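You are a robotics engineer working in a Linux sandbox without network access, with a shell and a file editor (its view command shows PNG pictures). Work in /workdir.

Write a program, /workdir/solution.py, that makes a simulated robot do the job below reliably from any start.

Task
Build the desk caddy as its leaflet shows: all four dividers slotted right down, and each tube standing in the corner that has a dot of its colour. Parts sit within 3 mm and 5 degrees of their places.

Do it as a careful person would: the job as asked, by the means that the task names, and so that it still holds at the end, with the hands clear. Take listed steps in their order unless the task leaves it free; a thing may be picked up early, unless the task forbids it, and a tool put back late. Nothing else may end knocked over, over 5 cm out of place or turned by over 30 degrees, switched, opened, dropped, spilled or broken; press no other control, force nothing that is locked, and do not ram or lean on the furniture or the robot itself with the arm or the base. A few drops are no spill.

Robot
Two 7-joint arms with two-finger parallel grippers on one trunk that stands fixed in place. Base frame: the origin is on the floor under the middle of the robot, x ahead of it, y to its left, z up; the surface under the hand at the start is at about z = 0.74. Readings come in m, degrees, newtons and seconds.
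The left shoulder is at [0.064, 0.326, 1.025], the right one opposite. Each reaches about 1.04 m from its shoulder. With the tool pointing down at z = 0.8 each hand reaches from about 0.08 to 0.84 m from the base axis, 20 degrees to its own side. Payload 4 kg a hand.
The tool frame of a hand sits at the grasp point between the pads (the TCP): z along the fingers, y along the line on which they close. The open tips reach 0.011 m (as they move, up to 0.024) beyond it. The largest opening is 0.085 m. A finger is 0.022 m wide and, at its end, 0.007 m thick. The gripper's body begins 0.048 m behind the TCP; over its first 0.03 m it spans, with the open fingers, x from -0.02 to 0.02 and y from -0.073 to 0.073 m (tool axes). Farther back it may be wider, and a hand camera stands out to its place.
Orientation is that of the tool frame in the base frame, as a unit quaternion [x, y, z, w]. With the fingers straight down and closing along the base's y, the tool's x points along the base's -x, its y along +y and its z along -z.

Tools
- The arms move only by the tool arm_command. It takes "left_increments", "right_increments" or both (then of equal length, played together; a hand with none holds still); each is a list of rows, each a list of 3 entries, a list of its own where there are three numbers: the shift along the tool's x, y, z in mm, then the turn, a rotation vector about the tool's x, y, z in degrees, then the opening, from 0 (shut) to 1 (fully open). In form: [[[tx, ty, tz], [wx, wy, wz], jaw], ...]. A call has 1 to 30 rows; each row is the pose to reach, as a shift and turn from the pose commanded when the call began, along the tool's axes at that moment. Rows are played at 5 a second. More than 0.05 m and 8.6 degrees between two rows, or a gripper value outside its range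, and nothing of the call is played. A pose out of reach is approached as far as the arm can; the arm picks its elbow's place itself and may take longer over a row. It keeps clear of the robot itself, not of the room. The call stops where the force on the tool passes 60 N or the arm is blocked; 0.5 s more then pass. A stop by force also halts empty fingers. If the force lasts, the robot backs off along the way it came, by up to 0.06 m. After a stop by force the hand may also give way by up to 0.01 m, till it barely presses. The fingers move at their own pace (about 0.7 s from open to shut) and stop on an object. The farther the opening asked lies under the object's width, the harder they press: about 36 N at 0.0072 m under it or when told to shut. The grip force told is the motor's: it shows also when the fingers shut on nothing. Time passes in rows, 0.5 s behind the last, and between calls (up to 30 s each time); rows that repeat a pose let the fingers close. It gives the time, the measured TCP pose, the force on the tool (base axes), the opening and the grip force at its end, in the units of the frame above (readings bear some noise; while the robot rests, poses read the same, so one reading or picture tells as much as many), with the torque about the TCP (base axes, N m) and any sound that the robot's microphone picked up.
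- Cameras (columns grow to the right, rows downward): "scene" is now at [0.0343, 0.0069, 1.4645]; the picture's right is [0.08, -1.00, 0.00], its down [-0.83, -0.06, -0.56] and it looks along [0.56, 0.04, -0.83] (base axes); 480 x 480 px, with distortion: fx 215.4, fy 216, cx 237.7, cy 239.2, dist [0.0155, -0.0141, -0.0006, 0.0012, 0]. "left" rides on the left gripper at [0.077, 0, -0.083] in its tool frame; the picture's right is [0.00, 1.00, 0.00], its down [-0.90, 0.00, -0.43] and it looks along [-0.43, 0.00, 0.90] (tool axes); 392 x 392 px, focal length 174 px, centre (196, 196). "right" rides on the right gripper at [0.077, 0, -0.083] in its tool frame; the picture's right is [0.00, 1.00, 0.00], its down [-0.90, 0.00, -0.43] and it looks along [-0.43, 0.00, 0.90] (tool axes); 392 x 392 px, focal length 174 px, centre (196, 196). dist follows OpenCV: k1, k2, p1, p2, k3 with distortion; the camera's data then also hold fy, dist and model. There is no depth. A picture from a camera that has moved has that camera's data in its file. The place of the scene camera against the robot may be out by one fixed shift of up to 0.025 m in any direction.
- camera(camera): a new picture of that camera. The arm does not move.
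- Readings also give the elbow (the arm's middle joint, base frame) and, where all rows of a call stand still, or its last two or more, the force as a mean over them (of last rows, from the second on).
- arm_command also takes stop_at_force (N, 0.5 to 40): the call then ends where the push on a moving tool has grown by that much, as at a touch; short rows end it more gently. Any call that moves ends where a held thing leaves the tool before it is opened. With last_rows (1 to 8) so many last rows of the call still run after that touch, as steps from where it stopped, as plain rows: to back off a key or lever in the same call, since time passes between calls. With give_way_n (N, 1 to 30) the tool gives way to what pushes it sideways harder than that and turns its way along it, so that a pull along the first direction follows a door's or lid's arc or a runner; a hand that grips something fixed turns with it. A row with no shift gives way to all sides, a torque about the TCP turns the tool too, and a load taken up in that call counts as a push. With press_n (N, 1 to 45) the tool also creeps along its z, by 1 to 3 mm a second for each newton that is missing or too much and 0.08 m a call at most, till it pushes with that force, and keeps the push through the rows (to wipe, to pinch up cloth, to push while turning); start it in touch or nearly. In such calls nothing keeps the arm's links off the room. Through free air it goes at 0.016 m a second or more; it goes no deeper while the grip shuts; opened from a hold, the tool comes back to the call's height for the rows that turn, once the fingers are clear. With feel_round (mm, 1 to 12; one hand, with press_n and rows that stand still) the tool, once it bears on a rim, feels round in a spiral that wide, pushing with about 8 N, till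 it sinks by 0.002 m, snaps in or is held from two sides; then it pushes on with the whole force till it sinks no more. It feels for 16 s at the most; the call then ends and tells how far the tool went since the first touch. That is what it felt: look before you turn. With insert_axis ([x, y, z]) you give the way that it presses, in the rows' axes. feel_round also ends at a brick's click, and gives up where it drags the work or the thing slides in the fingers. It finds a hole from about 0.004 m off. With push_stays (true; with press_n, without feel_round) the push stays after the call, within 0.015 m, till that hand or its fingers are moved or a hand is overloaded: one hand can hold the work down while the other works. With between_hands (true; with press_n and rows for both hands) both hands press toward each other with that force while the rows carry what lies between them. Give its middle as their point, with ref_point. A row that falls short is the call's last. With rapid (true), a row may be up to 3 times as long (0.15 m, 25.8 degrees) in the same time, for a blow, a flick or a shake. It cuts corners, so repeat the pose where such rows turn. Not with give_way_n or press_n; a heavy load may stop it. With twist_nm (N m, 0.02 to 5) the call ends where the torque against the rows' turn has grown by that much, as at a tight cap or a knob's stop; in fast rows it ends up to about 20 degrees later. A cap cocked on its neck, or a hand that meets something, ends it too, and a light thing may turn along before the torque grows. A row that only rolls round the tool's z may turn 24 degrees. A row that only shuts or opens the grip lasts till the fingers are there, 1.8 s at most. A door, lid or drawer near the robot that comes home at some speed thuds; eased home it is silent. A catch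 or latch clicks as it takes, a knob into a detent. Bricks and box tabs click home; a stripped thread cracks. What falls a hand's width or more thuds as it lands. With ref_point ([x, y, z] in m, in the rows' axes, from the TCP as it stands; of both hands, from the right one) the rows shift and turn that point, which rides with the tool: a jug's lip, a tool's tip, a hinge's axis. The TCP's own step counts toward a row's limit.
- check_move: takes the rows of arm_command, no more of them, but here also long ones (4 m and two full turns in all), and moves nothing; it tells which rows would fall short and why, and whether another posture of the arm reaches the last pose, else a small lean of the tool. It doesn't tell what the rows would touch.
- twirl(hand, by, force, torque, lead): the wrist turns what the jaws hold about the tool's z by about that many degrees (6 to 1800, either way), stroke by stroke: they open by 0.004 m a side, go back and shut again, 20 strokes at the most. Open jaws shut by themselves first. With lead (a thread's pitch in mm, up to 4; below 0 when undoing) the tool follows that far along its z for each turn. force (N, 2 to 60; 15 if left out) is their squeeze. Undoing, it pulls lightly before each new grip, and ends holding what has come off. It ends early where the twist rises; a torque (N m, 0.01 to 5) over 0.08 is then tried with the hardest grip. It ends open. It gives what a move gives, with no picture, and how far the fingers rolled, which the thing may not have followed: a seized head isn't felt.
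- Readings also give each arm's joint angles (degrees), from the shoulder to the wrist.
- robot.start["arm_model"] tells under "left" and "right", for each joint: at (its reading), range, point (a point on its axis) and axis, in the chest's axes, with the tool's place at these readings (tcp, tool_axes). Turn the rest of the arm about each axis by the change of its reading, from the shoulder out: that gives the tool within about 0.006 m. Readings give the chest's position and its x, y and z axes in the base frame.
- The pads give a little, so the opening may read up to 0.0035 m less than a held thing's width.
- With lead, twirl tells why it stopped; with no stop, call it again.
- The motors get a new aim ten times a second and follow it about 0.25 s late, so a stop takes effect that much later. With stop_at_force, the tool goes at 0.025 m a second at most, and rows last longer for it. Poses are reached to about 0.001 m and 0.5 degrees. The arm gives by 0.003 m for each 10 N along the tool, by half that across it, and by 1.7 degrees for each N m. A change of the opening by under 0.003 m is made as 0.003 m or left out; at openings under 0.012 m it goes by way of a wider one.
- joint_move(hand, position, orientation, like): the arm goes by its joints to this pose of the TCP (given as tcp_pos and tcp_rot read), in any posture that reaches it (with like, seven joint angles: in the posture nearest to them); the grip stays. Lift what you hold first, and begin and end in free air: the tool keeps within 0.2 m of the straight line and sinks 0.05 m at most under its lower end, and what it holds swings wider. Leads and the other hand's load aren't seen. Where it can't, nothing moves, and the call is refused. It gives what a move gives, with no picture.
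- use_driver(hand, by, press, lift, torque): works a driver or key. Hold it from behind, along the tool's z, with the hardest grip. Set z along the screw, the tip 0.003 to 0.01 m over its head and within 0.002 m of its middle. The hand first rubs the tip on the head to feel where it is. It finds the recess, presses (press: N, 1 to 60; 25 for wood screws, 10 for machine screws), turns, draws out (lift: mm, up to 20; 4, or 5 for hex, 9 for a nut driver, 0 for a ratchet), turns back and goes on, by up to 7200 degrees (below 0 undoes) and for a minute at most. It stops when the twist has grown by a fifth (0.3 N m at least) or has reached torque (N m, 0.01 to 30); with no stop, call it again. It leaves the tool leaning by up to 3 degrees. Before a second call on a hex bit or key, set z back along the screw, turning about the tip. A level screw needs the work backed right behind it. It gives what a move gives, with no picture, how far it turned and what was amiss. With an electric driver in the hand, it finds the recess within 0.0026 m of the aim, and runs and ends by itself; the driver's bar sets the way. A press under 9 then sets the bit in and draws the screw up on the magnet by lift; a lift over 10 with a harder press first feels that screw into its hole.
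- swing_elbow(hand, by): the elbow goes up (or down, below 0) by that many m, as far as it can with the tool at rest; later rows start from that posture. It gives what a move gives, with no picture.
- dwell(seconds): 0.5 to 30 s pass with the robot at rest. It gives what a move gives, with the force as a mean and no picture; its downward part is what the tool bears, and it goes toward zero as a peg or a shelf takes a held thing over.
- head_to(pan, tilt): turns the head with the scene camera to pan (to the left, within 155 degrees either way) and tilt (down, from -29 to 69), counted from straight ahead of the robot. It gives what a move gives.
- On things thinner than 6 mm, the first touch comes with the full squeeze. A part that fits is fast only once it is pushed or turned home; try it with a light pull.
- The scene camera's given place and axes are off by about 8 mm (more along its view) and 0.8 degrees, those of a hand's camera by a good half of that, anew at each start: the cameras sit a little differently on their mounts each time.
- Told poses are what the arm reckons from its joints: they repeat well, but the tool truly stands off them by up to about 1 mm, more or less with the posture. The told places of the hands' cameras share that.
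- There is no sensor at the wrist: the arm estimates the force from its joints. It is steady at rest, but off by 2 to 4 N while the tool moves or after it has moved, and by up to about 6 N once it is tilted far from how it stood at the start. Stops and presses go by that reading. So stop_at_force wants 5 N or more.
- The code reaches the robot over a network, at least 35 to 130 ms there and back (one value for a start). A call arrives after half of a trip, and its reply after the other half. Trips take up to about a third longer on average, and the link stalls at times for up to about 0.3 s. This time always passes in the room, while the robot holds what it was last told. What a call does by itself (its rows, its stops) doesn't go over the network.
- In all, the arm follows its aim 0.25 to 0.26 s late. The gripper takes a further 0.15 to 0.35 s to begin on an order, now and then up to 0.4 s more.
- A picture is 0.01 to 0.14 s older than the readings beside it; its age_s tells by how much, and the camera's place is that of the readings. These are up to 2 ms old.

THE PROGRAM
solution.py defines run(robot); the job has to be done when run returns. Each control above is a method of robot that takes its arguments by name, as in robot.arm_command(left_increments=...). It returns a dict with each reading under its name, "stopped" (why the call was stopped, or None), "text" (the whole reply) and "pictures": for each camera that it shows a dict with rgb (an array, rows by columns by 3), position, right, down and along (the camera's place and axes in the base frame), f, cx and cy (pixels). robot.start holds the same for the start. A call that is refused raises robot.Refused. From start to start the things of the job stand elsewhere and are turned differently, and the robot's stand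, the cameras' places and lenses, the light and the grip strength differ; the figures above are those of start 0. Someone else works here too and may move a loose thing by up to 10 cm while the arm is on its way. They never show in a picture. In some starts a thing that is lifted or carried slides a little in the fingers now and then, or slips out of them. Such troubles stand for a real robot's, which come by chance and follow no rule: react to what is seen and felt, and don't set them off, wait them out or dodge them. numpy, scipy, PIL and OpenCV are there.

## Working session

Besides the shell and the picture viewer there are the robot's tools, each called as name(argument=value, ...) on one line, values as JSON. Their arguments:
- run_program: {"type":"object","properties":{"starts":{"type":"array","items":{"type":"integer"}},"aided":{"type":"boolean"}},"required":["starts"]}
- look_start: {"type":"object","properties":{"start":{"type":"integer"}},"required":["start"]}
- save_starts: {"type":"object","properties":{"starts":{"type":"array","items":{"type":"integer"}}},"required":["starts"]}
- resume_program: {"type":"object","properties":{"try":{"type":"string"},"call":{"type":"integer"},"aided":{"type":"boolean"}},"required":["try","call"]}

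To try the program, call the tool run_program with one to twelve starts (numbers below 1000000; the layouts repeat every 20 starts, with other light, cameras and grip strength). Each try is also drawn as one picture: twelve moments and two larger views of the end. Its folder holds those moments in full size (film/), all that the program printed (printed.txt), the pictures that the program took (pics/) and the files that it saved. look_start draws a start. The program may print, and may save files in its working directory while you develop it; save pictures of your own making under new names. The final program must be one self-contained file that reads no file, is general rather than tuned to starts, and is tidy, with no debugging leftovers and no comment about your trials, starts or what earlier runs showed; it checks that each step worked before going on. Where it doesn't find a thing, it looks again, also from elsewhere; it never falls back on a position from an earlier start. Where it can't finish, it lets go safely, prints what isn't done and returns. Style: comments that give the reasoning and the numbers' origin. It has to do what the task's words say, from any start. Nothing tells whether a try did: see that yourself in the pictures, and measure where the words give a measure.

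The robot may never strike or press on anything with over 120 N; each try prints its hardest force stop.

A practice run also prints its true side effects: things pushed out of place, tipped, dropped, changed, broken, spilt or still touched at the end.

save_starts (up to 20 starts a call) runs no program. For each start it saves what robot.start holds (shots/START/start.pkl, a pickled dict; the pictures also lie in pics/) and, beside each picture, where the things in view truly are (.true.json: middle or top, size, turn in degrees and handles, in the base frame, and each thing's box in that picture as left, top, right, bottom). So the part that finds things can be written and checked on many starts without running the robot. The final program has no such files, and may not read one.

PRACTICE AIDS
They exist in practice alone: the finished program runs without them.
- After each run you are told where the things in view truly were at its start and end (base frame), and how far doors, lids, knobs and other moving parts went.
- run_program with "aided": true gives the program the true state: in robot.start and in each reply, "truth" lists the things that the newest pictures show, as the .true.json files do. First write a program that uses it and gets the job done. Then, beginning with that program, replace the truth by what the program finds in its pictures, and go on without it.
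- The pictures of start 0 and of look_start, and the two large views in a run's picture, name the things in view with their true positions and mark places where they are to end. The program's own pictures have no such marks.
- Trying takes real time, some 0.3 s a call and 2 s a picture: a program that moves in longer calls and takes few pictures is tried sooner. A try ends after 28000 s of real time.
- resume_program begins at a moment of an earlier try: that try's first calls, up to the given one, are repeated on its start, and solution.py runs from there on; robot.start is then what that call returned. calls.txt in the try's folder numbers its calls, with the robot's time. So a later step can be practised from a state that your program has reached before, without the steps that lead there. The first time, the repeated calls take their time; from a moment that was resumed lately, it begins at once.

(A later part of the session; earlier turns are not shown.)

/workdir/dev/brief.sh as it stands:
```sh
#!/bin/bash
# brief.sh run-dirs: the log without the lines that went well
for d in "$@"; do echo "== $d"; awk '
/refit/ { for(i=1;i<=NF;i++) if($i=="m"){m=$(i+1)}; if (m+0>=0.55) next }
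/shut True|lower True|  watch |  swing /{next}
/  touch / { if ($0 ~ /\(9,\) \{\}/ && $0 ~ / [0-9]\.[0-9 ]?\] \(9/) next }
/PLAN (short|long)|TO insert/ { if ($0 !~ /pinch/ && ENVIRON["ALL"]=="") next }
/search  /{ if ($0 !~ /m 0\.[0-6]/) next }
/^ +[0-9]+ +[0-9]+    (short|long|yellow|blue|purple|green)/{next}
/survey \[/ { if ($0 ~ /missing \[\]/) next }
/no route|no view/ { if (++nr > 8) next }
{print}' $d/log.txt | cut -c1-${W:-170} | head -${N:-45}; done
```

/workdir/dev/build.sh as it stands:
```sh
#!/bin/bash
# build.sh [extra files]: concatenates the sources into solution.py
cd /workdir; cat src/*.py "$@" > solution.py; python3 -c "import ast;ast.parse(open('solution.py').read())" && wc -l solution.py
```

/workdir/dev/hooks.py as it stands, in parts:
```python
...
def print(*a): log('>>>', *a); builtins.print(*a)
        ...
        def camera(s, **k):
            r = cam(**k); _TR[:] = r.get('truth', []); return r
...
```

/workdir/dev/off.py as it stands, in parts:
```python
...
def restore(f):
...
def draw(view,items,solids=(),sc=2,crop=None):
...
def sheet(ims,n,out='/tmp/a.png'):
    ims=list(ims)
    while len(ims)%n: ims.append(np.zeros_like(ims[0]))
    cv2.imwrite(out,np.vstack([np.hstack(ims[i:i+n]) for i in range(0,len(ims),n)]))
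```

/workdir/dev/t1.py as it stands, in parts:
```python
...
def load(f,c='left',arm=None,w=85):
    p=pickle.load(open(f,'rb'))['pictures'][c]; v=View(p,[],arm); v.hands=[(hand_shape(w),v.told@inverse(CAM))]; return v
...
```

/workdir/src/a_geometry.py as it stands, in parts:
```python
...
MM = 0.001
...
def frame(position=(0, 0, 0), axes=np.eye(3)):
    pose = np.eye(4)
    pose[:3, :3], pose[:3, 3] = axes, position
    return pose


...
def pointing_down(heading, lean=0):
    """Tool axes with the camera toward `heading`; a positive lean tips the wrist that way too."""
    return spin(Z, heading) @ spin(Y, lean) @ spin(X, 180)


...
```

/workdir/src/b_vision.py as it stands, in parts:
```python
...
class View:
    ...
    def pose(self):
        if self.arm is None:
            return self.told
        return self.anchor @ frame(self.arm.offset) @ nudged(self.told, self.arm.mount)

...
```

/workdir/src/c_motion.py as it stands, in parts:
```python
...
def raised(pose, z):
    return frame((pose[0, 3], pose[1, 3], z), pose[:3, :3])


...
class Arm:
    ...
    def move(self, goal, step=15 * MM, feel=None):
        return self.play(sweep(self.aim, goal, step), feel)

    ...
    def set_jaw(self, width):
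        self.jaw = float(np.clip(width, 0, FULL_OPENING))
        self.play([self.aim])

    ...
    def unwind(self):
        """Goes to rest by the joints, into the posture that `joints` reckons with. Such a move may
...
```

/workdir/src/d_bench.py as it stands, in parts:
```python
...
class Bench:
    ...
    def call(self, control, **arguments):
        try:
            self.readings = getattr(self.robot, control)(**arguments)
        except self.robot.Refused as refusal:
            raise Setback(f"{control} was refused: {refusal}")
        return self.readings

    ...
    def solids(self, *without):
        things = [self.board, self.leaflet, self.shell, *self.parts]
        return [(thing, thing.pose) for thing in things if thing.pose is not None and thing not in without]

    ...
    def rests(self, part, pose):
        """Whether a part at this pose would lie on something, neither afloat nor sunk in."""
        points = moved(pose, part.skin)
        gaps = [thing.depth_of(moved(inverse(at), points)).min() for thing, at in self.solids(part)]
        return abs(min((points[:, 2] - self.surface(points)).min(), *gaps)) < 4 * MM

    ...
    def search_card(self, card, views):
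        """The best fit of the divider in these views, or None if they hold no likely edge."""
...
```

```bash
cd /workdir; N=70 dev/brief.sh runs/018_start5 runs/018_start2 runs/018_start11
```

```text
== runs/018_start5
  331   18 PLAN yellow tube right  cost 0.4 [ 667.6 -185.2  766.6] h2 tilt(2,-45)
  392   20 PLAN blue tube left  cost 0.0 [602.5 -46.1 827.5] h-41 tilt(-0,-0)
  445   21 PLAN purple tube right  cost 0.0 [ 483.1 -131.3  819.2] h27 tilt(-0,0)
  497   23 PLAN green tube right  cost 0.0 [ 424.2 -216.7  819.5] h18 tilt(0,0)
  538   24     lower False from [-0.3 -0.3] to [ 0.4  0.5 -2.4] [-2.9, -0.6, 7.4] [-0.07, -0.45, 0.06] q [ 56.  58.  17.  55. -16.  68. -56.]
  552   24     lower False from [-0.1 -0.2] to [ 0.2  0.5 -2.6] [-2.1, -1.9, 7.9] [0.04, -0.25, 0.01] q [ 56.  58.  18.  55. -18.  69. -55.]
  575   24    shell moved d35 [501.6  93.8 749.    0.    0.    0.1] [504.3  92.4 749.    0.    0.   -0.6] err [-0.7 -0.6  0. ] rel [0. 0. 0.] yaw -91.0 tilt 0 (fit -0.6 0
  575   24     refit inspect d36 green tube m 0.30 n 82 [ 1.4  0.  -0.1  1.3  0.3  0. ] err [ 11.6  -2.6 -26.2] rel [ 12.3  -2.  -26.2] yaw 146.0 tilt 44 (fit -14.6 1.2)
  575   24 >>> Setback: the green tube isn't right in its place
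  575   24        [400. 292. 894.] F[ 0. -0.  1.] q[-33.  25. -19. 118. -28.  50. 126.] [480. 166. 872.] F[-1.  0.  0.] q[ 55.  56.  17.  50. -16.  76. -56.]
  609   26     search d37 green tube 4 ('m 0.89 n 271', array([467.2, 168.9, 816.8, -64.8,   7.8, 160.1]), 'err [-0.8 -0.1 -0.2] rel [-0.   0.5 -0.2] yaw 146.0 tilt 44 (f
  614   28 PLAN green tube right  cost 0.0 [448.4 173.  839.5] h3 tilt(-9,-28)
  705   37    no plan d44
  705   37 >>> Setback: the short divider 3 lies where no hand can take it
  705   37        [ 468.  553. 1021.] F[ 1. -0.  0.] q[-22.  22.  10.  83.  -4.  75.  32.] [ 469. -367. 1019.] F[-2. -0.  1.] q[ 4. 16. 12. 94. -3. 71.  9.]
  735   39     search d45 short divider 3 4 ('m 0.74 n 212', array([587.5, 307.4, 788.2, 126.2, 126.1,  -7.2]), 'err [ 81.5 166.4  15.2] rel [ 82.2 167.   15.2] yaw 179.0
  761   41     search d46 short divider 3 4 ('m 0.87 n 132', array([380. , 355.2, 752.2,  27.5,  27.7,  86.8]), 'err [-126.   214.2  -20.8] rel [-125.3  214.8  -20.8] yaw
  767   44    no plan d48
  767   44 >>> Setback: the short divider 3 lies where no hand can take it
  767   44        [ 470.  553. 1020.] F[-0.  0.  2.] q[-17.  23.  18.  83.  -7.  75.  35.] [ 469. -367. 1019.] F[-2. -1.  1.] q[ 4. 16. 12. 94. -3. 71.  9.]
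  792   46     search d49 short divider 3 4 ('m 0.48 n 288', array([ 475.9,  534.3,  761.3, -112.7,  117.7,  -35.1]), 'err [-30.1 393.3 -11.7] rel [-29.4 393.9 -11.7] yaw
  821   48     search d50 short divider 3 4 ('m 0.56 n 279', array([331.8, 626.3, 758.3, -40.9,  30. , -85.4]), 'err [-174.2  485.3  -14.7] yaw 179.0 tilt 0 (fit -88.0 45
  828   50 PLAN short divider 3 left pinch cost 2.7 [327.6 604.8 774.6] h95 tilt(7,-19)
  839   51     refit fetch d53 short divider 3 m 0.23 n 102 [-0.2 -1.2 -2.  -0.8  2.1 -0.5] err [-176.4  485.3  -15.3] yaw 179.0 tilt 0 (fit -89.9 46.3)
  839   51 >>> Setback: the short divider 3 isn't where it was
  839   51        [310. 598. 826.] F[-0.  2.  0.] q[-70.  24. -15. 136. -52.   7.  12.] [ 469. -367. 1019.] F[-2. -1.  1.] q[ 4. 16. 12. 94. -3. 71.  9.]
  865   53     search d54 short divider 3 4 ('m 0.49 n 348', array([ 350.5,  670.4,  779.4, -109.4,  -31.8,  106.6]), 'err [-155.5  529.4    6.4] yaw 179.0 tilt 0 (fit 87
  880   55     search d55 short divider 3 4 ('m 0.62 n 296', array([ 533. ,  533.4,  755.5, -102.4,   98.3,  -44.3]), 'err [ 27.  392.4 -17.5] yaw 179.0 tilt 0 (fit -88.5
  888   57 PLAN short divider 3 left pinch cost 2.1 [538.5 497.9 770.8] h89 tilt(10,19)
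  898   57     refit fetch d58 short divider 3 m 0.32 n 102 [ 2.5 -0.3 -1.3  0.3  2.4  0.8] err [ 26.3 389.8 -16.2] rel [ 27.  390.4 -16.2] yaw 179.0 tilt 0 (fit -90.8 13
  898   57 >>> Setback: the short divider 3 isn't where it was
  898   57        [556. 489. 822.] F[-0.  0.  0.] q[ -4.  53.  13.  69.   4.  74. -77.] [ 469. -367. 1019.] F[-2. -1.  1.] q[ 4. 16. 12. 94. -3. 71.  9.]
  927   59     search d59 short divider 3 4 ('m 0.52 n 253', array([331.2, 569. , 756.7, -36.5,  40.3, -87.2]), 'err [-174.8  428.   -16.3] rel [-174.1  428.6  -16.3] yaw
  947   62     search d60 short divider 3 4 ('m 0.63 n 317', array([ 498.2,  362.5,  784.3, -107.1,  107.3,  -34.7]), 'err [ -7.8 221.5  11.3] rel [ -7.1 222.1  11.3] yaw
  954   63 PLAN short divider 3 left pinch cost 2.7 [505.3 332.7 797.3] h93 tilt(-13,29)
  960   63    check lost d62 short divider 3 err [ -7.8 221.5  11.3] rel [ -7.1 222.1  11.3] yaw 179.0 tilt 0 (fit -90.3 144.6)
  960   63 >>> Setback: the short divider 3 isn't where it was
  960   63        [539. 344. 995.] F[-0. -0.  1.] q[  3.  25.   8.  83.  -3.  72. -85.] [ 469. -367. 1019.] F[-2. -2.  0.] q[ 4. 16. 12. 94. -3. 71.  9.]
  989   66     search d63 short divider 3 4 ('m 0.70 n 223', array([ 655.8,  486.5,  772.9, -116.8,  -18.6,   58.7]), 'err [149.8 345.5  -0.1] rel [150.5 346.1  -0.1] yaw
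 1015   68     search d64 short divider 3 4 ('m 0.64 n 261', array([443.6, 680. , 752.2,   1. , 160. ,  81.6]), 'err [-62.4 539.  -20.8] rel [-61.7 539.6 -20.8] yaw 179.0
 1021   72    no plan d66
 1021   72 >>> Setback: the short divider 3 lies where no hand can take it
 1021   72        [ 469.  554. 1020.] F[-1. -1.  0.] q[-30.  23.  -2.  82.   1.  75.  28.] [ 469. -367. 1019.] F[-3. -0.  1.] q[ 4. 16. 12. 94. -3. 71.  9.]
 1021   72 >>> Not in place: short divider 3
 1021   72 end
== runs/018_start2
  105    9     search  yellow tube 10 ('m 0.43 n 29', array([ 670. , -308.1,  802.8,  -53. ,    4.1,  156.8]), 'err [-26.    3.9  42.8] rel [-26.1   4.6  42.8] yaw 19.0 t
  105   11 survey [array([ 0.4,  1.1, -6.3,  0. , -0.4,  0.5]), array([ 3.6,  2.5, -7.3, -0.6, -0. ,  0.3])] [0.43 0.09 0.  ] board [512.2 143.4 749.    0.    0.   -0. ] 
  134   12     search d02 yellow tube 4 ('m 0.95 n 268', array([ 696.1, -313.5,  760.5,  -83.2,   59.6,   82.7]), 'err [ 0.1 -1.5  0.5] rel [-0.  -0.8  0.5] yaw 19.0 tilt
  365   20 PLAN yellow tube right  cost 0.4 [ 683.6 -276.8  765.9] h109 tilt(-43,-15)
  377   20     refit fetch d24 yellow tube m 0.40 n 48 [-0.5 -0.   1.2 -0.  -0.5 -0. ] err [-0.3 -0.3  1. ] rel [1.6 0.4 1. ] yaw 19.0 tilt 90 (fit 108.9 89.9)
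  377   20 >>> Setback: the yellow tube isn't where it was
  377   20        [ 470.  604. 1018.] F[-0.  0. -1.] q[-44.  28. -17.  76.   8.  77.  27.] [ 672. -240.  804.] F[-0.  1. -1.] q[29. 62.  0. 66. 48. 70. 55.]
  405   21     search d25 yellow tube 4 ('m 0.96 n 304', array([ 696.2, -313.3,  760. ,  -83.2,   59.5,   82.7]), 'err [ 0.2 -1.3  0. ] rel [ 2.1 -0.6  0. ] yaw 19.0 tilt
  411   22 PLAN yellow tube right  cost 0.4 [ 683.7 -276.7  765.4] h-71 tilt(-43,-15)
  474   24 PLAN blue tube left  cost 0.0 [645.4 -17.  826.7] h-26 tilt(-7,-14)
  535   25    unwind right [  19.   16.   26.   94.  173.  -72. -171.]
  552   26 PLAN purple tube right  cost 0.0 [474.1 -49.9 819. ] h39 tilt(-0,0)
  609   30 PLAN green tube right  cost 0.0 [ 498.6 -275.3  767.8] h90 tilt(-29,-0)
  658   30     lower False from [-0.3 -0. ] to [ 0.2  0.5 -2.5] [0.7, 0.1, 8.2] [0.19, 0.42, 0.36] q [  80.   65.   19.   76.   68.   44. -128.]
  713   32 >>> The caddy is built.
  713   32 end
== runs/018_start11
  326   16 PLAN yellow tube right  cost 0.0 [ 737.6 -209.9  826.2] h20 tilt(5,-14)
  384   18 PLAN blue tube left  cost 0.0 [747.8 -60.1 825.7] h-35 tilt(-17,-24)
  443   19 PLAN purple tube left  cost 0.0 [582.7 -37.3 818.8] h-36 tilt(0,0)
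  496   22 PLAN green tube left  cost 0.0 [ 613.9 -192.5  818.2] h-46 tilt(-11,-10)
  574   24 >>> The caddy is built.
  574   24 end
```

```bash
cd /workdir && awk '$1>=497 && $1<=705' runs/018_start5/log.txt | grep -v swing | cut -c1-200; cat > /tmp/w.py <<'E'
exec(open('dev/off.py').read())
ims=[]
for n in ('45','46','50','55','60','63'):
    f=f'runs/018_start5/d{n}_search.pkl'
    b,V,d=restore(f); p=b.named[d['part']]
    r=b.search_card(p,V); print(n,round(r.merit,2),r.seen,b.rests(p,r.pose))
    for v in V[::2]: ims.append(draw(v,[(p,r.pose)],b.solids(p),sc=2,crop=(r.pose[:3,3],296)))
sheet(ims,4)
E
python3 /tmp/w.py
```

```text
  497   23 PLAN green tube right  cost 0.0 [ 424.2 -216.7  819.5] h18 tilt(0,0)
  505   23     refit fetch d31 green tube m 0.72 n 66 [0.5 0.1 1.6 0.1 0.2 0. ] err [ 0.6 -0.4  2.1] rel [ 2.  -1.3  2.1] yaw -174.0 tilt 0 (fit 17.5 0.3)
  510   23     shut True 0.0408 6.9 [-1.2, -0.3, 1.6]
  512   23   TO insert [477.3 166.4 822.5] h-15 tilt(0,0)
  526   24     watch left [400.5 292.3 894.6] h-90 tilt(-30,0) eye [-77. 101. 184.]
  528   24     refit line_up d32 green tube m 0.80 n 124 [-0.3 -0.2 -2.  -0.6 -0.7 -0. ] err [-0.9  0.3 -0.3] rel [ 0.5 -0.5 -0.3] yaw 153.0 tilt 0 (fit -15.1 0.8)
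  538   24     lower False from [-0.3 -0.3] to [ 0.4  0.5 -2.4] [-2.9, -0.6, 7.4] [-0.07, -0.45, 0.06] q [ 56.  58.  17.  55. -16.  68. -56.]
  544   24     refit line_up d33 green tube m 0.87 n 123 [-0.   0.1  2.5 -0.3 -0.5  0. ] err [-1.2  1.1 -0.4] rel [ 0.2  0.3 -0.4] yaw 150.0 tilt 0 (fit -14.9 0.4)
  552   24     lower False from [-0.1 -0.2] to [ 0.2  0.5 -2.6] [-2.1, -1.9, 7.9] [0.04, -0.25, 0.01] q [ 56.  58.  18.  55. -18.  69. -55.]
  558   24     refit line_up d34 green tube m 0.84 n 115 [-0.5 -0.7  3.7  0.2 -0.2 -0. ] err [-1.3 -0.2 -0.5] rel [ 0.1 -1.  -0.5] yaw 150.0 tilt 0 (fit -14.9 0.3)
  570   24     touch right [0.3 0.6 6.4] (9,) {} [-1.2, -0.1, 2.5]
  570   24     lower True from [-1.  0.] to [-0.2  0.7 -1.6] [-1.2, -0.1, 2.5] [0.32, -0.27, 0.2] q [ 56.  59.  17.  54. -17.  70. -55.]
  575   24    shell moved d35 [501.6  93.8 749.    0.    0.    0.1] [504.3  92.4 749.    0.    0.   -0.6] err [-0.7 -0.6  0. ] rel [0. 0. 0.] yaw -91.0 tilt 0 (fit -0.6 0.0)
  575   24     refit inspect d36 green tube m 0.30 n 82 [ 1.4  0.  -0.1  1.3  0.3  0. ] err [ 11.6  -2.6 -26.2] rel [ 12.3  -2.  -26.2] yaw 146.0 tilt 44 (fit -14.6 1.2)
  575   24 >>> Setback: the green tube isn't right in its place
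  575   24        [400. 292. 894.] F[ 0. -0.  1.] q[-33.  25. -19. 118. -28.  50. 126.] [480. 166. 872.] F[-1.  0.  0.] q[ 55.  56.  17.  50. -16.  76. -56.]
  609   26     search d37 green tube 4 ('m 0.89 n 271', array([467.2, 168.9, 816.8, -64.8,   7.8, 160.1]), 'err [-0.8 -0.1 -0.2] rel [-0.   0.5 -0.2] yaw 146.0 tilt 44 (fit 173.5 44.2)')
  614   28 PLAN green tube right  cost 0.0 [448.4 173.  839.5] h3 tilt(-9,-28)
  627   29     refit fetch d40 green tube m 0.78 n 86 [ 1.   0.2  2.7 -0.1  0.5 -0. ] err [-1.8  0.6  2.4] rel [-1.1  1.2  2.4] yaw 146.0 tilt 44 (fit 9.6 43.8)
  633   29     shut True 0.0417 10.0 [-2.6, -2.4, 1.5]
  636   29   TO insert [479.  166.3 822.2] h149 tilt(-8,-13)
  649   29     watch left [438.8 321.9 902.4] h-75 tilt(-39,-10) eye [-41. 151. 195.]
  652   29     refit line_up d41 green tube m 0.85 n 114 [-1.9  0.6 -1.6  0.3 -0.2  0. ] err [-0.6  0.1  0.6] rel [0.1 0.7 0.6] yaw -62.0 tilt 0 (fit 149.5 0.3)
  663   29     touch right [1.7 0.4 8.7] (9,) {} [-0.9, -0.5, 0.4]
  663   29     lower True from [ 0.7 -0.8] to [-0.4 -0.4  0.8] [-0.9, -0.5, 0.4] [0.01, -0.22, 0.12] q [ 50.  59. -17.  56.  32.  69.  78.]
  668   30     refit inspect d42 green tube m 0.85 n 102 [ 0.1  0.3 -0.1 -0.5  0.   0. ] err [-0.9 -0.5  0.2] rel [-0.2  0.1  0.2] yaw -62.0 tilt 0 (fit 149.3 0.2)
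  701   31     refit inspect d43 short divider 1 m 0.90 n 145 [ 0.2 -0.7  0.   0.7 -0.4  0.4] err [-1.  -1.7  0. ] rel [-0.3 -1.1  0. ] yaw 179.0 tilt 0 (fit -0.2 0.8)
  701   31     refit inspect  short divider 2 m 0.89 n 156 [ 0.7 -0.1  0.8  0.3  2.  -0.8] err [ 0.  -0.7  0.8] rel [ 0.7 -0.1  0.8] yaw 180.0 tilt 0 (fit -1.4 2.0)
  701   31     refit inspect  short divider 3 m 0.89 n 160 [ 0.8  0.2  3.8 -0.5 -1.   0.3] err [-0.4 -0.1  3.8] rel [0.3 0.5 3.8] yaw 179.0 tilt 0 (fit -0.2 1.1)
  701   31     refit inspect  long divider m 0.90 n 653 [-0.3 -0.4 -0.   0.7 -0.3  0.3] err [-0.3 -0.9 -0.5] rel [ 0.4 -0.3 -0.5] yaw -91.0 tilt 1 (fit 89.8 0.7)
  701   31     refit inspect  yellow tube m 0.75 n 231 [ 1.  -0.3  0.6 -0.2 -0.2 -0. ] err [-0.2 -0.7  0.1] rel [ 0.5 -0.1  0.1] yaw 120.0 tilt 180 (fit -0.6 0.3)
  701   31     refit inspect  blue tube m 0.74 n 269 [ 1.2 -0.4  0.6  0.1 -0.   0. ] err [-0.6 -0.7  0.1] rel [ 0.1 -0.1  0.1] yaw -131.0 tilt 0 (fit -0.6 0.1)
  701   31     refit inspect  purple tube m 0.65 n 181 [-0.8  0.9  0.7  0.4  1.4  0. ] err [-1.4 -0.1  0.2] rel [-0.7  0.5  0.2] yaw -107.0 tilt 0 (fit -0.6 1.4)
  701   31     refit inspect  green tube m 0.71 n 156 [-0.5 -0.5  0.8  1.  -0.4  0. ] err [-0.7 -0.2  0.3] rel [0.  0.4 0.3] yaw -62.0 tilt 0 (fit -0.6 1.1)
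  705   37    no plan d44
  705   37 >>> Setback: the short divider 3 lies where no hand can take it
  705   37        [ 468.  553. 1021.] F[ 1. -0.  0.] q[-22.  22.  10.  83.  -4.  75.  32.] [ 469. -367. 1019.] F[-2. -0.  1.] q[ 4. 16. 12. 94. -3. 71.  9.]
45 0.63 260 True
46 0.71 159 False
50 0.57 271 True
55 0.62 296 True
60 0.63 330 True
63 0.7 223 True<string>:359: RuntimeWarning: invalid value encountered in sqrt
```

View /tmp/a.png

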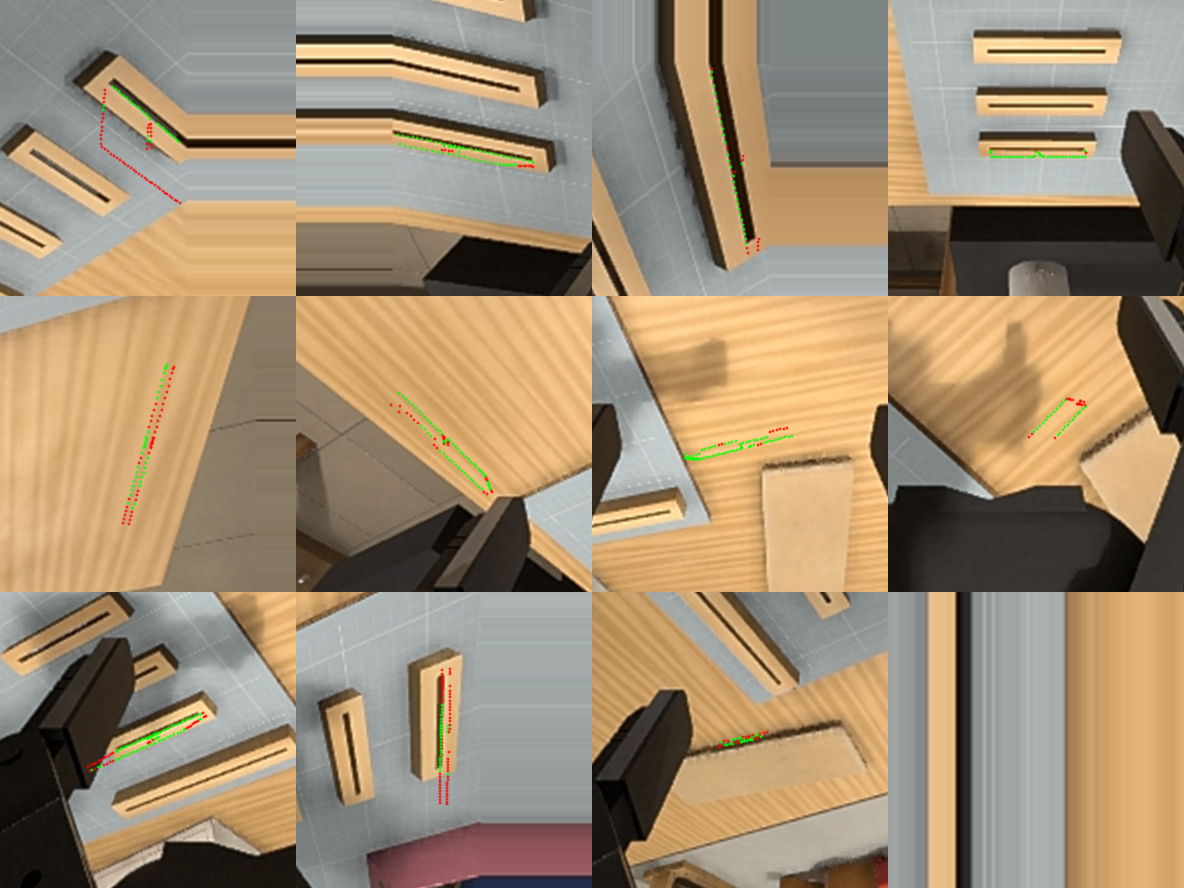

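```bash
cd /workdir && grep -h "shut True 0.0[34]" runs/01[3-8]*/log.txt | awk '{print $5,$6}' | tr '\n' ';'; python3 -c "
import json
for s in (1,3,4,8,10):
    T=json.load(open(f'shots/{s}/pics/000_scene.true.json'))
    T=T if isinstance(T,list) else T.get('things',T)
    print(s,[(t['name'][:4],t['centre']) for t in T if 'tube' in t['name']])
"; cat > dev/x_grip.py <<'E'

def run(robot):
    b = Bench(robot); a = b.arms[1]
    a.unwind(); b.arms[0].unwind()
    T = {t['name'].split()[0]: t for t in robot.camera(camera='scene')['truth'] if 'tube' in t['name']}
    for c, aims in (('purple', (38, 35)), ('green', (36,)), ('blue', (37, 34, 31)), ('yellow', (33,))):
        p = np.array(T[c]['centre']); h = 0.11 if c in ('blue', 'yellow') else 0.08
        tool = frame(p + (h / 2 - (0.032 if h > 0.1 else 0.010)) * Z) @ pointing_down(0)
        a.jaw = 0.068
        a.move(raised(a.aim, 0.93), 30 * MM); a.move(raised(tool, 0.93), 30 * MM); a.move(tool)
        a.set_jaw(0.047)
        for w in aims:
            a.set_jaw(w * MM); r = b.readings; f = r['right_grasp_force'], r['right_grip_width']
            r = b.call('dwell', seconds=2)
            print(c, w, f, r['right_grasp_force'], r['right_grip_width'], [l for l in r['text'].split('\n') if 'sound' in l])
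        a.set_jaw(0.068); a.move(raised(tool, 0.93))
E
dev/build.sh dev/x_grip.py
```

```text
0.0412 10.6;0.0407 13.0;0.0412 13.1;0.0416 13.7;0.0413 7.5;0.0413 6.6;0.0416 8.4;0.0407 18.2;0.0416 8.6;0.0413 7.3;0.0416 8.0;0.0409 7.1;0.0405 6.6;0.0412 13.4;0.0407 13.4;0.0405 9.8;0.0412 13.3;0.0409 6.5;0.0409 6.6;0.0416 8.0;0.0409 5.7;0.0403 8.0;0.0413 11.5;0.0408 10.1;0.0403 6.8;0.0405 7.4;0.0417 10.1;0.0417 10.1;0.0408 6.9;0.0417 10.0;1 [('blue', [0.601, -0.08, 0.804]), ('yell', [0.548, -0.184, 0.804]), ('gree', [0.494, -0.256, 0.789]), ('purp', [0.446, -0.054, 0.789])]
3 [('blue', [0.508, -0.033, 0.804]), ('yell', [0.548, -0.204, 0.804]), ('gree', [0.36, -0.216, 0.789]), ('purp', [0.374, -0.067, 0.789])]
4 [('blue', [0.52, -0.23, 0.804]), ('yell', [0.555, -0.377, 0.804]), ('gree', [0.405, -0.428, 0.789]), ('purp', [0.415, -0.273, 0.789])]
8 [('blue', [0.622, -0.146, 0.804]), ('yell', [0.668, -0.272, 0.804]), ('gree', [0.499, -0.294, 0.789]), ('purp', [0.478, -0.147, 0.789])]
10 [('blue', [0.717, -0.213, 0.804]), ('yell', [0.719, -0.42, 0.804]), ('gree', [0.631, -0.323, 0.789]), ('purp', [0.56, -0.233, 0.789])]
1992 solution.py
```

run_program(starts=[3], aided=true)

```text
start 3: the program ran to its end; ended at 84 s after 41 calls; force stops 0; side effects: caddy blue broken; caddy yellow broken; picture: runs/019_start3/film.png
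truly, at the start (base frame, m): short divider middle [0.462, 0.404, 0.769], turned -90.0 degrees; short divider middle [0.402, 0.404, 0.769], turned -90.0 degrees; short divider middle [0.342, 0.404, 0.769], turned -90.0 degrees; long handle divider middle [0.535, 0.404, 0.805], turned -90.0 degrees; blue paper tube middle [0.508, -0.033, 0.804], turned 50.0 degrees; yellow paper tube middle [0.548, -0.204, 0.804], turned -51.0 degrees; green paper tube middle [0.36, -0.216, 0.789], turned -121.0 degrees; purple paper tube middle [0.374, -0.067, 0.789], turned -46.0 degrees; caddy shell middle [0.452, 0.144, 0.772], turned -90.0 degrees; desk caddy project board middle [0.412, 0.144, 0.752], turned -90.0 degrees; desk caddy leaflet middle [0.735, 0.193, 0.873], turned -85.0 degrees
truly, at the end (base frame, m): short divider middle [0.462, 0.404, 0.769], turned -90.0 degrees; short divider middle [0.402, 0.404, 0.769], turned -90.0 degrees; short divider middle [0.342, 0.404, 0.769], turned -90.0 degrees; long handle divider middle [0.535, 0.404, 0.805], turned -90.0 degrees; blue paper tube middle [0.508, -0.034, 0.804], turned 50.0 degrees; yellow paper tube middle [0.548, -0.205, 0.804], turned -52.0 degrees; green paper tube middle [0.36, -0.217, 0.789], turned -121.0 degrees; purple paper tube middle [0.374, -0.069, 0.789], turned -45.0 degrees; caddy shell middle [0.452, 0.144, 0.772], turned -90.0 degrees; desk caddy project board middle [0.412, 0.144, 0.752], turned -90.0 degrees; desk caddy leaflet middle [0.735, 0.193, 0.873], turned -85.0 degrees
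purple 38 (11.0, 0.04) 10.7 0.04 []
purple 35 (17.6, 0.0389) 17.8 0.0389 []
green 36 (18.0, 0.0396) 17.9 0.0396 []
blue 37 (17.1, 0.04) 16.0 0.04 []
blue 34 (16.4, 0.0377) 16.6 0.0377 []
blue 31 (17.2, 0.0344) 17.2 0.0344 []
yellow 33 (24.1, 0.0366) 19.1 0.0374 []
```

```bash
cd /workdir && ls . src dev runs && wc -l src/* && cat src/a_geometry.py
```

```text
.:
dev
pics
runs
shots
solution.py
src
start0

dev:
aided1.py
anom.py
base.py
brief.sh
build.sh
col.py
ed.py
geo1.py
geo2.py
hooks.py
kin.py
m1.py
mont.py
off.py
t1.py
t2.py
t3.py
t4.py
t5.py
t6.py
t7.py
x_grip.py
x_pinch.py
x_survey.py
x_wall.py

runs:
002_start2
003_start4
004_start4
005_start4
006_start11
007_start0
007_start1
007_start2
007_start3
007_start4
007_start5
007_start6
007_start7
007_start8
007_start9
008_start12
008_start13
008_start14
008_start17
008_start24
008_start27
008_start4
008_start7
009_start0
009_start11
009_start4
010_start0
010_start10
010_start11
010_start2
010_start3
010_start5
011_start5
012_start0
012_start5
013_start0
013_start5
014_start5
015_start11
015_start2
015_start5
015_start7
016_start11
016_start2
016_start5
016_start7
017_start2
018_start11
018_start2
018_start5
019_start3

src:
a_geometry.py
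b_vision.py
c_motion.py
d_bench.py
e_job.py
   376 src/a_geometry.py
   384 src/b_vision.py
   385 src/c_motion.py
   359 src/d_bench.py
   472 src/e_job.py
  1976 total
"""Builds the desk caddy: three short dividers, the long one, then the tall and the short tubes.

Every thing is a known shape whose pose is fitted to the hand cameras' pictures. One hand carries
a part while the other's camera watches it over its place. Each step starts from what is seen, so
a part that was moved, or that slipped from the fingers, is found again and fetched where it lies.

Lengths are in metres and angles in degrees. Sizes of things were measured in close pictures.
"""
import collections
import contextlib
import functools
import itertools

import cv2
import numpy as np
from scipy.spatial import cKDTree
from scipy.spatial.transform import Rotation

MM = 0.001
X, Y, Z = np.eye(3)
TABLE_Z = 0.74              # from the task
MAT_Z = TABLE_Z + 9 * MM    # the blue mat's top
TALLEST = MAT_Z + 116 * MM  # the long divider's handle in the shell; no part stands higher


class Setback(Exception):
    """A step did not work; the work goes on from a fresh look."""


# ---------------------------------------------------------------------------------------------
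# Poses: 4 x 4 matrices that take a thing's own coordinates to the base frame.

def frame(position=(0, 0, 0), axes=np.eye(3)):
    pose = np.eye(4)
    pose[:3, :3], pose[:3, 3] = axes, position
    return pose


def spin(axis, degrees):
    return frame(axes=cv2.Rodrigues(np.radians(degrees) * np.asarray(axis, float))[0])


def inverse(pose):
    return frame(-pose[:3, 3] @ pose[:3, :3], pose[:3, :3].T)


def moved(pose, points):
    """The points under one pose, or under each of an array of poses."""
    return points @ np.swapaxes(pose[..., :3, :3], -1, -2) + pose[..., None, :3, 3]


def nudged(pose, step):
    """The pose shifted by step[:3] and turned by step[3:], both in its own axes."""
    return pose @ frame(step[:3]) @ spin(step[3:], 1)


def rotation_between(a, b):
    """The rotation vector, in a's axes, that turns pose a into pose b."""
    return Rotation.from_matrix(a[:3, :3].T @ b[:3, :3]).as_rotvec(degrees=True)


def step_between(a, b):
    """The step that nudges pose a to pose b."""
    return np.r_[(inverse(a) @ b)[:3, 3], rotation_between(a, b)]


def within(step, mm, degrees):
    return np.linalg.norm(step[:3]) < mm * MM and np.linalg.norm(step[3:]) < degrees


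def unit(vector):
    return vector / np.maximum(np.linalg.norm(vector, axis=-1, keepdims=True), 1e-12)


def dot(a, b):
    return (a * b).sum(-1)


def angle(a, b):
    return np.degrees(np.arccos(np.clip(dot(unit(a), unit(b)), -1, 1)))


def bearing(vector):
    return np.degrees(np.arctan2(vector[..., 1], vector[..., 0]))


def wrapped(degrees):
    return (degrees + 180) % 360 - 180


def tipping(a, b):
    """The shortest turn that takes direction a to direction b."""
    return spin(unit(np.cross(a, b)), angle(a, b))


def pointing_down(heading, lean=0):
    """Tool axes with the camera toward `heading`; a positive lean tips the wrist that way too."""
    return spin(Z, heading) @ spin(Y, lean) @ spin(X, 180)


def spread(shift, turn):
    """How unsure a pose is: mm along and degrees about its own axes (one number for all three)."""
    return np.r_[np.broadcast_to(shift, 3) * MM, np.broadcast_to(turn, 3)]


def pose_grid(xs, ys, zs, turns):
    """All combinations of these coordinates and turns, as an array of poses."""
    places = np.array(list(itertools.product(xs, ys, zs)))
    poses = np.tile(np.float32(turns), (len(places), 1, 1))
    poses[:, :3, 3] = np.repeat(places, len(turns), axis=0)
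    return poses


def trace(corners, step):
    """Evenly spaced points round a closed polygon, and its direction at each."""
    points, along = [], []
    for a, b in zip(corners, np.roll(corners, -1, axis=0)):
        count = max(1, round(np.linalg.norm(b - a) / step))
        points += [a + (b - a) * (k + 0.5) / count for k in range(count)]
        along += [unit(b - a)] * count
    return np.array(points), np.array(along)


def rectangle(half_x, half_y, z, step):
    """Points and directions anticlockwise round a level rectangle."""
    signs = np.array([(1, -1), (1, 1), (-1, 1), (-1, -1)])
    return trace(np.c_[signs * (half_x, half_y), np.full(4, z)], step)


# ---------------------------------------------------------------------------------------------
# Things. Each has boxes (what it fills), skin (points on its surface), edges (what a picture of
# it is fitted to) and probes (points whose colour tells that it is there).

# A stretch of outline as one eye sees it: the colour on the thing's side, points, the directions
# along it and outward, and for each point the way to a crease that runs just inside it.
Edge = collections.namedtuple("Edge", "colour points along outward crease", defaults=[0])


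def box(x, y, z):
    """A box from three ranges in mm; a single number h stands for -h to h."""
    return np.array([(-r, r) if np.isscalar(r) else sorted(r) for r in (x, y, z)]).T * MM


class Thing:
    def __init__(self, name, boxes):
        self.name, self.boxes, self.pose = name, np.array(boxes), None

    @property
    def place(self):
        return self.pose[:3, 3]

    def corners(self):
        return np.array([c for low, high in self.boxes for c in itertools.product(*zip(low, high))])

    def ridges(self):
        """The boxes' edges, as pairs of ends."""
        return np.array([(a, b) for corners in self.corners.reshape(-1, 8, 3)
                         for a, b in itertools.combinations(corners, 2) if (a != b).sum() == 1])

    def skin(self):
        # Points 6 mm apart: the thinnest part of the hand, a 7 mm finger, can't pass between them.
        points = []
        for low, high in self.boxes:
            ticks = [np.linspace(a, b, 2 + int((b - a) / (6 * MM))) for a, b in zip(low, high)]
            grid = np.stack(np.meshgrid(*ticks), -1).reshape(-1, 3)
            points.append(grid[((grid == low) | (grid == high)).any(1)])
        return np.concatenate(points)

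    def depth_of(self, points):
        """How far these points (own frame) lie outside the thing; negative inside."""
        outside = np.maximum(self.boxes[:, None, 0] - points, points - self.boxes[:, None, 1])
        distance = np.linalg.norm(np.maximum(outside, 0), axis=2) + np.minimum(outside.max(2), 0)
        return distance.min(0)


class Board(Thing):
    """The blue mat with its four racks; its frame is the middle of the mat's top."""
    HALF = np.array([170, 380]) * MM
    # Each rack is a slotted block, 10.5 mm longer at each end than the divider that stands in it.
    RACKS = np.array([(-70, 260, 0), (-10, 260, 0), (50, 260, 0), (123, 260, 0)]) * MM

    def __init__(self):
        super().__init__("board", [box((x - 12, x + 12), (y - half, y + half), (0, 16))
                                   for (x, y, _), half in zip(self.RACKS / MM, (56.5, 56.5, 56.5, 105))])
        self.ridges = np.r_[self.ridges, Thing("mat", [box(*self.HALF / MM, (-9, 0))]).ridges]
        tops = [rack + (0, y, 16 * MM) for rack in self.RACKS for y in (-0.04, 0, 0.04)]
        # The racks look like the table, so they count little: just enough to tell the ends apart.
        self.probes = [(rectangle(*self.HALF - 10 * MM, 0, 0.06)[0], "grey", 1),
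                       (rectangle(*self.HALF - 50 * MM, 0, 0.08)[0], "grey", 1),
                       (rectangle(*self.HALF + 12 * MM, -9 * MM, 0.06)[0], "card", 1),
                       (np.array(tops), "card", 0.1)]

    def near(self, points):
        """Which points lie over the table, 15 mm or more inside its edges. The table reaches 25 mm
        beyond the mat's front and 0.24 m beyond its ends."""
        front = self.pose[:2, 0] * np.sign(self.pose[0, 0])
        offsets = points[:, :2] - self.place[:2]
        return (np.abs(offsets @ front - 0.11) < 0.29) & (np.abs(offsets @ self.pose[:2, 1]) < 0.605)

    def edges(self, eye):
        # Where the mat's side is in sight, the outline runs along its foot.
        points, along = rectangle(*self.HALF, 0, 20 * MM)
        outward = np.cross(along, Z)
        points[dot(eye - points, outward) > 0, 2] = TABLE_Z - MAT_Z
        return [Edge("grey", points, along, outward)]


class Leaflet(Thing):
    """The front of the leaflet's stand; its frame is the middle of its foot, z up the sheet."""
    SLOPE = spin(Y, 20)

    def __init__(self):
        super().__init__("leaflet", [box((0, 4), 210, (0, 282))])
        margin = [(0, y, 6) for y in range(-200, 201, 40)]
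        margin += [(0, y, z) for y in (-204, 204) for z in (30, 60, 90, 120, 150)]
        table = [(-10, y, 0) for y in range(-200, 201, 40)]
        table += [(x, y, 0) for y in (-222, 222) for x in (0, 10, 20)]
        self.probes = [(np.array(margin) * MM, "grey", 1),
                       (moved(inverse(self.SLOPE), np.array(table) * MM), "card", 1)]


class Shell(Thing):
    """The pink tray; its frame is the middle of its underside, y along its length."""
    HALF = np.array([50.9, 99.4]) * MM
    WALL, RIM, FLOOR = 4.3 * MM, 46 * MM, 3.5 * MM
    SLOT_PITCH = 48.4 * MM
    CORNER = np.array([24.2, 72.6]) * MM    # middle of a corner cell, and of its dot

    def __init__(self):
        boxes = [box(47, 95, (0, 3.5))]
        for s in (-1, 1):
            boxes += [box((s * 46.7, s * 50.7), 99.2, (0, 46)), box(50.7, (s * 95.2, s * 99.2), (0, 46)),
                      box(5, (s * 92.2, s * 95.2), (0, 46))]
            boxes += [box((s * 43.7, s * 46.7), (y - 5, y + 5), (0, 46)) for y in (-48.4, 0, 48.4)]
        super().__init__("shell", boxes)
        wall = self.HALF - self.WALL / 2
        self.probes = [(rectangle(*wall, 42 * MM, 0.04)[0], "pink", 1),
                       (rectangle(*wall, 12 * MM, 0.06)[0], "pink", 0.5),
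                       (rectangle(*(wall + 10 * MM), self.RIM, 0.06)[0], "pink", -0.3),
                       (rectangle(*(wall + 45 * MM), 0, 0.08)[0], "grey", 0.5),
                       (rectangle(10 * MM, 40 * MM, 20 * MM, 0.04)[0], "card", 0.5)]

    def edges(self, eye):
        edges = []
        for half, side in ((self.HALF, 1), (self.HALF - self.WALL, -1)):
            points, along = rectangle(*half, self.RIM, 5 * MM)
            edges.append(Edge("rim", points, along, side * np.cross(along, Z)))
        return edges


class Card(Thing):
    """A divider; its frame is its middle, x along it, z up and y through it."""
    THICKNESS, WING = 3.2 * MM, 41 * MM     # the wings stand as high as the short dividers
    symmetries = np.array([np.eye(4), spin(Z, 180)])
    unsure = spread(2, 2)

    def __init__(self, name, long):
        self.long = long
        if long:
            self.length, self.height = 189 * MM, 112 * MM
            boxes = [box(94.5, 1.6, (-56, -15)), box(43, 1.6, (-15, 56))]
            half = [(1.8, -35), (3.2, -56), (45.2, -56), (46.6, -35), (50.2, -35), (51.6, -56),
                    (94.5, -56), (94.5, -15), (46, -15), (40, 42), (34.5, 52), (25, 56)]
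            holes = [[(18, 41), (24, 38.5), (26.6, 32), (24, 25.5), (18, 23)]]
            sides = [((-94.5, -56), (94.5, -56)), half[6:8], half[7:9], half[8:10]]
        else:
            self.length, self.height = 92 * MM, 41 * MM
            boxes = [box(46, 1.6, 20.5)]
            half = [(46, -20.5), (46, 20.5), (4, 20.5), (2, 18), (1.8, -0.5)]
            holes = []
            sides = [((-46, -20.5), (46, -20.5)), half[:2]]
        super().__init__(name, boxes)
        self.sides = np.insert(np.array(sides), 1, 0, axis=2) * MM  # straight ones, none alike
        # Only the right half is listed above; the left one mirrors it.
        loops = [np.array([(x, 0, z) for x, z in side] + [(-x, 0, z) for x, z in side[::-1]]) * MM
                 for side in [half] + holes]
        self.outline, self.along = map(np.concatenate, zip(*(trace(p, 3 * MM) for p in loops)))
        self.outward = np.cross(Y, self.along)

    def edges(self, eye):
        # The silhouette runs where the eye sees either the face or the cut edge, but not both.
        cut_seen = dot(eye - self.outline, self.outward) > 0
        edges = []
        for side in (-1, 1):
            on = cut_seen != (side * eye[1] > self.THICKNESS / 2)
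            across = side * self.THICKNESS * Y
            crease = -across * cut_seen[on, None] * (side * eye[1] < -self.THICKNESS)
            edges.append(Edge("card", self.outline[on] + across / 2, self.along[on],
                              unit(self.outward[on] + side * Y), crease))
        return edges


class Tube(Thing):
    """A paper tube; its frame is its middle, z along it. Both ends are alike."""
    RADIUS, BORE = 21 * MM, 19 * MM
    BAND = 8 * MM, 13 * MM      # a white band lies this far from each end
    symmetries = np.array([spin(X, flip) @ spin(Z, turn) for flip in (0, 180) for turn in range(0, 360, 15)])
    unsure = spread(3, (3, 3, 0))

    def __init__(self, colour, height):
        self.colour, self.height = colour, height
        steps = np.radians([20, 45, 70])
        super().__init__(colour + " tube", [box(22 * np.cos(a), 22 * np.sin(a), height / MM / 2)
                                            for a in steps])
        # Any point near the axis shows the tube's colour from the side, whichever side that is.
        axis = [(x, y, z * height) for x, y in ((14 * MM, 0), (-14 * MM, 0), (0, 14 * MM), (0, -14 * MM))
                for z in (-0.28, 0, 0.28)]
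        around = [p for z in (-0.25, 0.25) for p in self.ring(np.arange(0, 360, 60), z * height, 30 * MM)]
        ends = [(0, 0, s * (height / 2 + 14 * MM)) for s in (-1, 1)]
        self.probes = [(np.array(axis), colour, 1), (np.array(around + ends), colour, -0.6)]

    @staticmethod
    def ring(degrees, z, radius):
        turns = np.radians(degrees)
        return np.c_[radius * np.cos(turns), radius * np.sin(turns), np.full(len(turns), z)]

    def skin(self):
        levels = np.linspace(-self.height / 2, self.height / 2, 2 + int(self.height / (6 * MM)))
        return np.concatenate([self.ring(np.arange(0, 360, 15), z, self.RADIUS) for z in levels])

    def edges(self, eye):
        def arc(colour, degrees, z, radius, outward):
            radial = self.ring(degrees, 0, 1)
            out = outward[0] * radial + outward[1] * Z
            return Edge(colour, self.ring(degrees, z, radius), np.cross(Z, radial), out)

        # The side that is seen lies within `seen` degrees of the eye's bearing.
        toward = bearing(eye)
        seen = np.degrees(np.arccos(min(1, self.RADIUS / np.hypot(eye[0], eye[1]))))
        near = toward + np.linspace(-0.8, 0.8, 9) * seen
        edges = []
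        for end in (-1, 1):
            z = end * self.height / 2
            distance = np.linalg.norm(eye - z * Z)
            # The strip beyond the band blurs away where it looks narrower than 0.03 rad (5 pixels).
            stripes = [(self.BAND[1], 1), (self.BAND[0], -1), (0, 1)]
            if self.BAND[0] * (np.hypot(eye[0], eye[1]) - self.RADIUS) / distance ** 2 < 0.03:
                stripes = stripes[:1]
            if seen > 30:
                edges += [arc(self.colour, near, z - end * inset, self.RADIUS, (0, end * side))
                           for inset, side in stripes]
            if end * (eye[2] - z) > 0.4 * distance:
                edges.append(arc("light", np.arange(0, 360, 15), z, self.BORE, (-1, 0)))
        if seen > 30:
            levels = np.arange(-self.height / 2 + 16 * MM, self.height / 2 - 15 * MM, 4 * MM)
            for side in (-1, 1):
                radial = self.ring(np.full(len(levels), toward + side * seen), 0, 1)
                edges.append(Edge(self.colour, radial * self.RADIUS + levels[:, None] * Z, Z, radial))
        return edges


def tip_reach(width):
    """How far the fingertips stand beyond the TCP: 24 mm shut, 11 mm open, on a 57 mm link."""
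    link = 57.15 * MM
    return 24.3 * MM - link + np.sqrt(link ** 2 - (width / 2 - 5.1 * MM) ** 2)


@functools.lru_cache(None)
def hand_shape(width_mm):
    """The gripper, its camera and the wrist in the tool frame, at this opening."""
    pad, tip = width_mm / 2, tip_reach(width_mm * MM) / MM
    boxes = [box(20, 62 + width_mm / 8, (-100, -48)),   # linkage: 73 mm to each side when open
             box(39, 44, (-160, -66)),                  # motor
             box((55, 95), 18, (-112, -76)),            # camera
             box((30, 90), 48, (-200, -135)),           # the wrist's own camera bar
             box(48, 48, (-250, -140)),                 # flange
             box(56, 56, (-360, -250))]                 # wrist
    for s in (-1, 1):
        boxes += [box(11, (s * pad, s * (pad + 7.5)), (tip - 19, tip)),
                  box(12, (s * pad, s * (pad + 14)), (tip - 37, tip - 19)),
                  box(19.5, (s * (pad + 1), s * (pad + 32)), (-48, tip - 37))]
    return Thing("hand", boxes)
```

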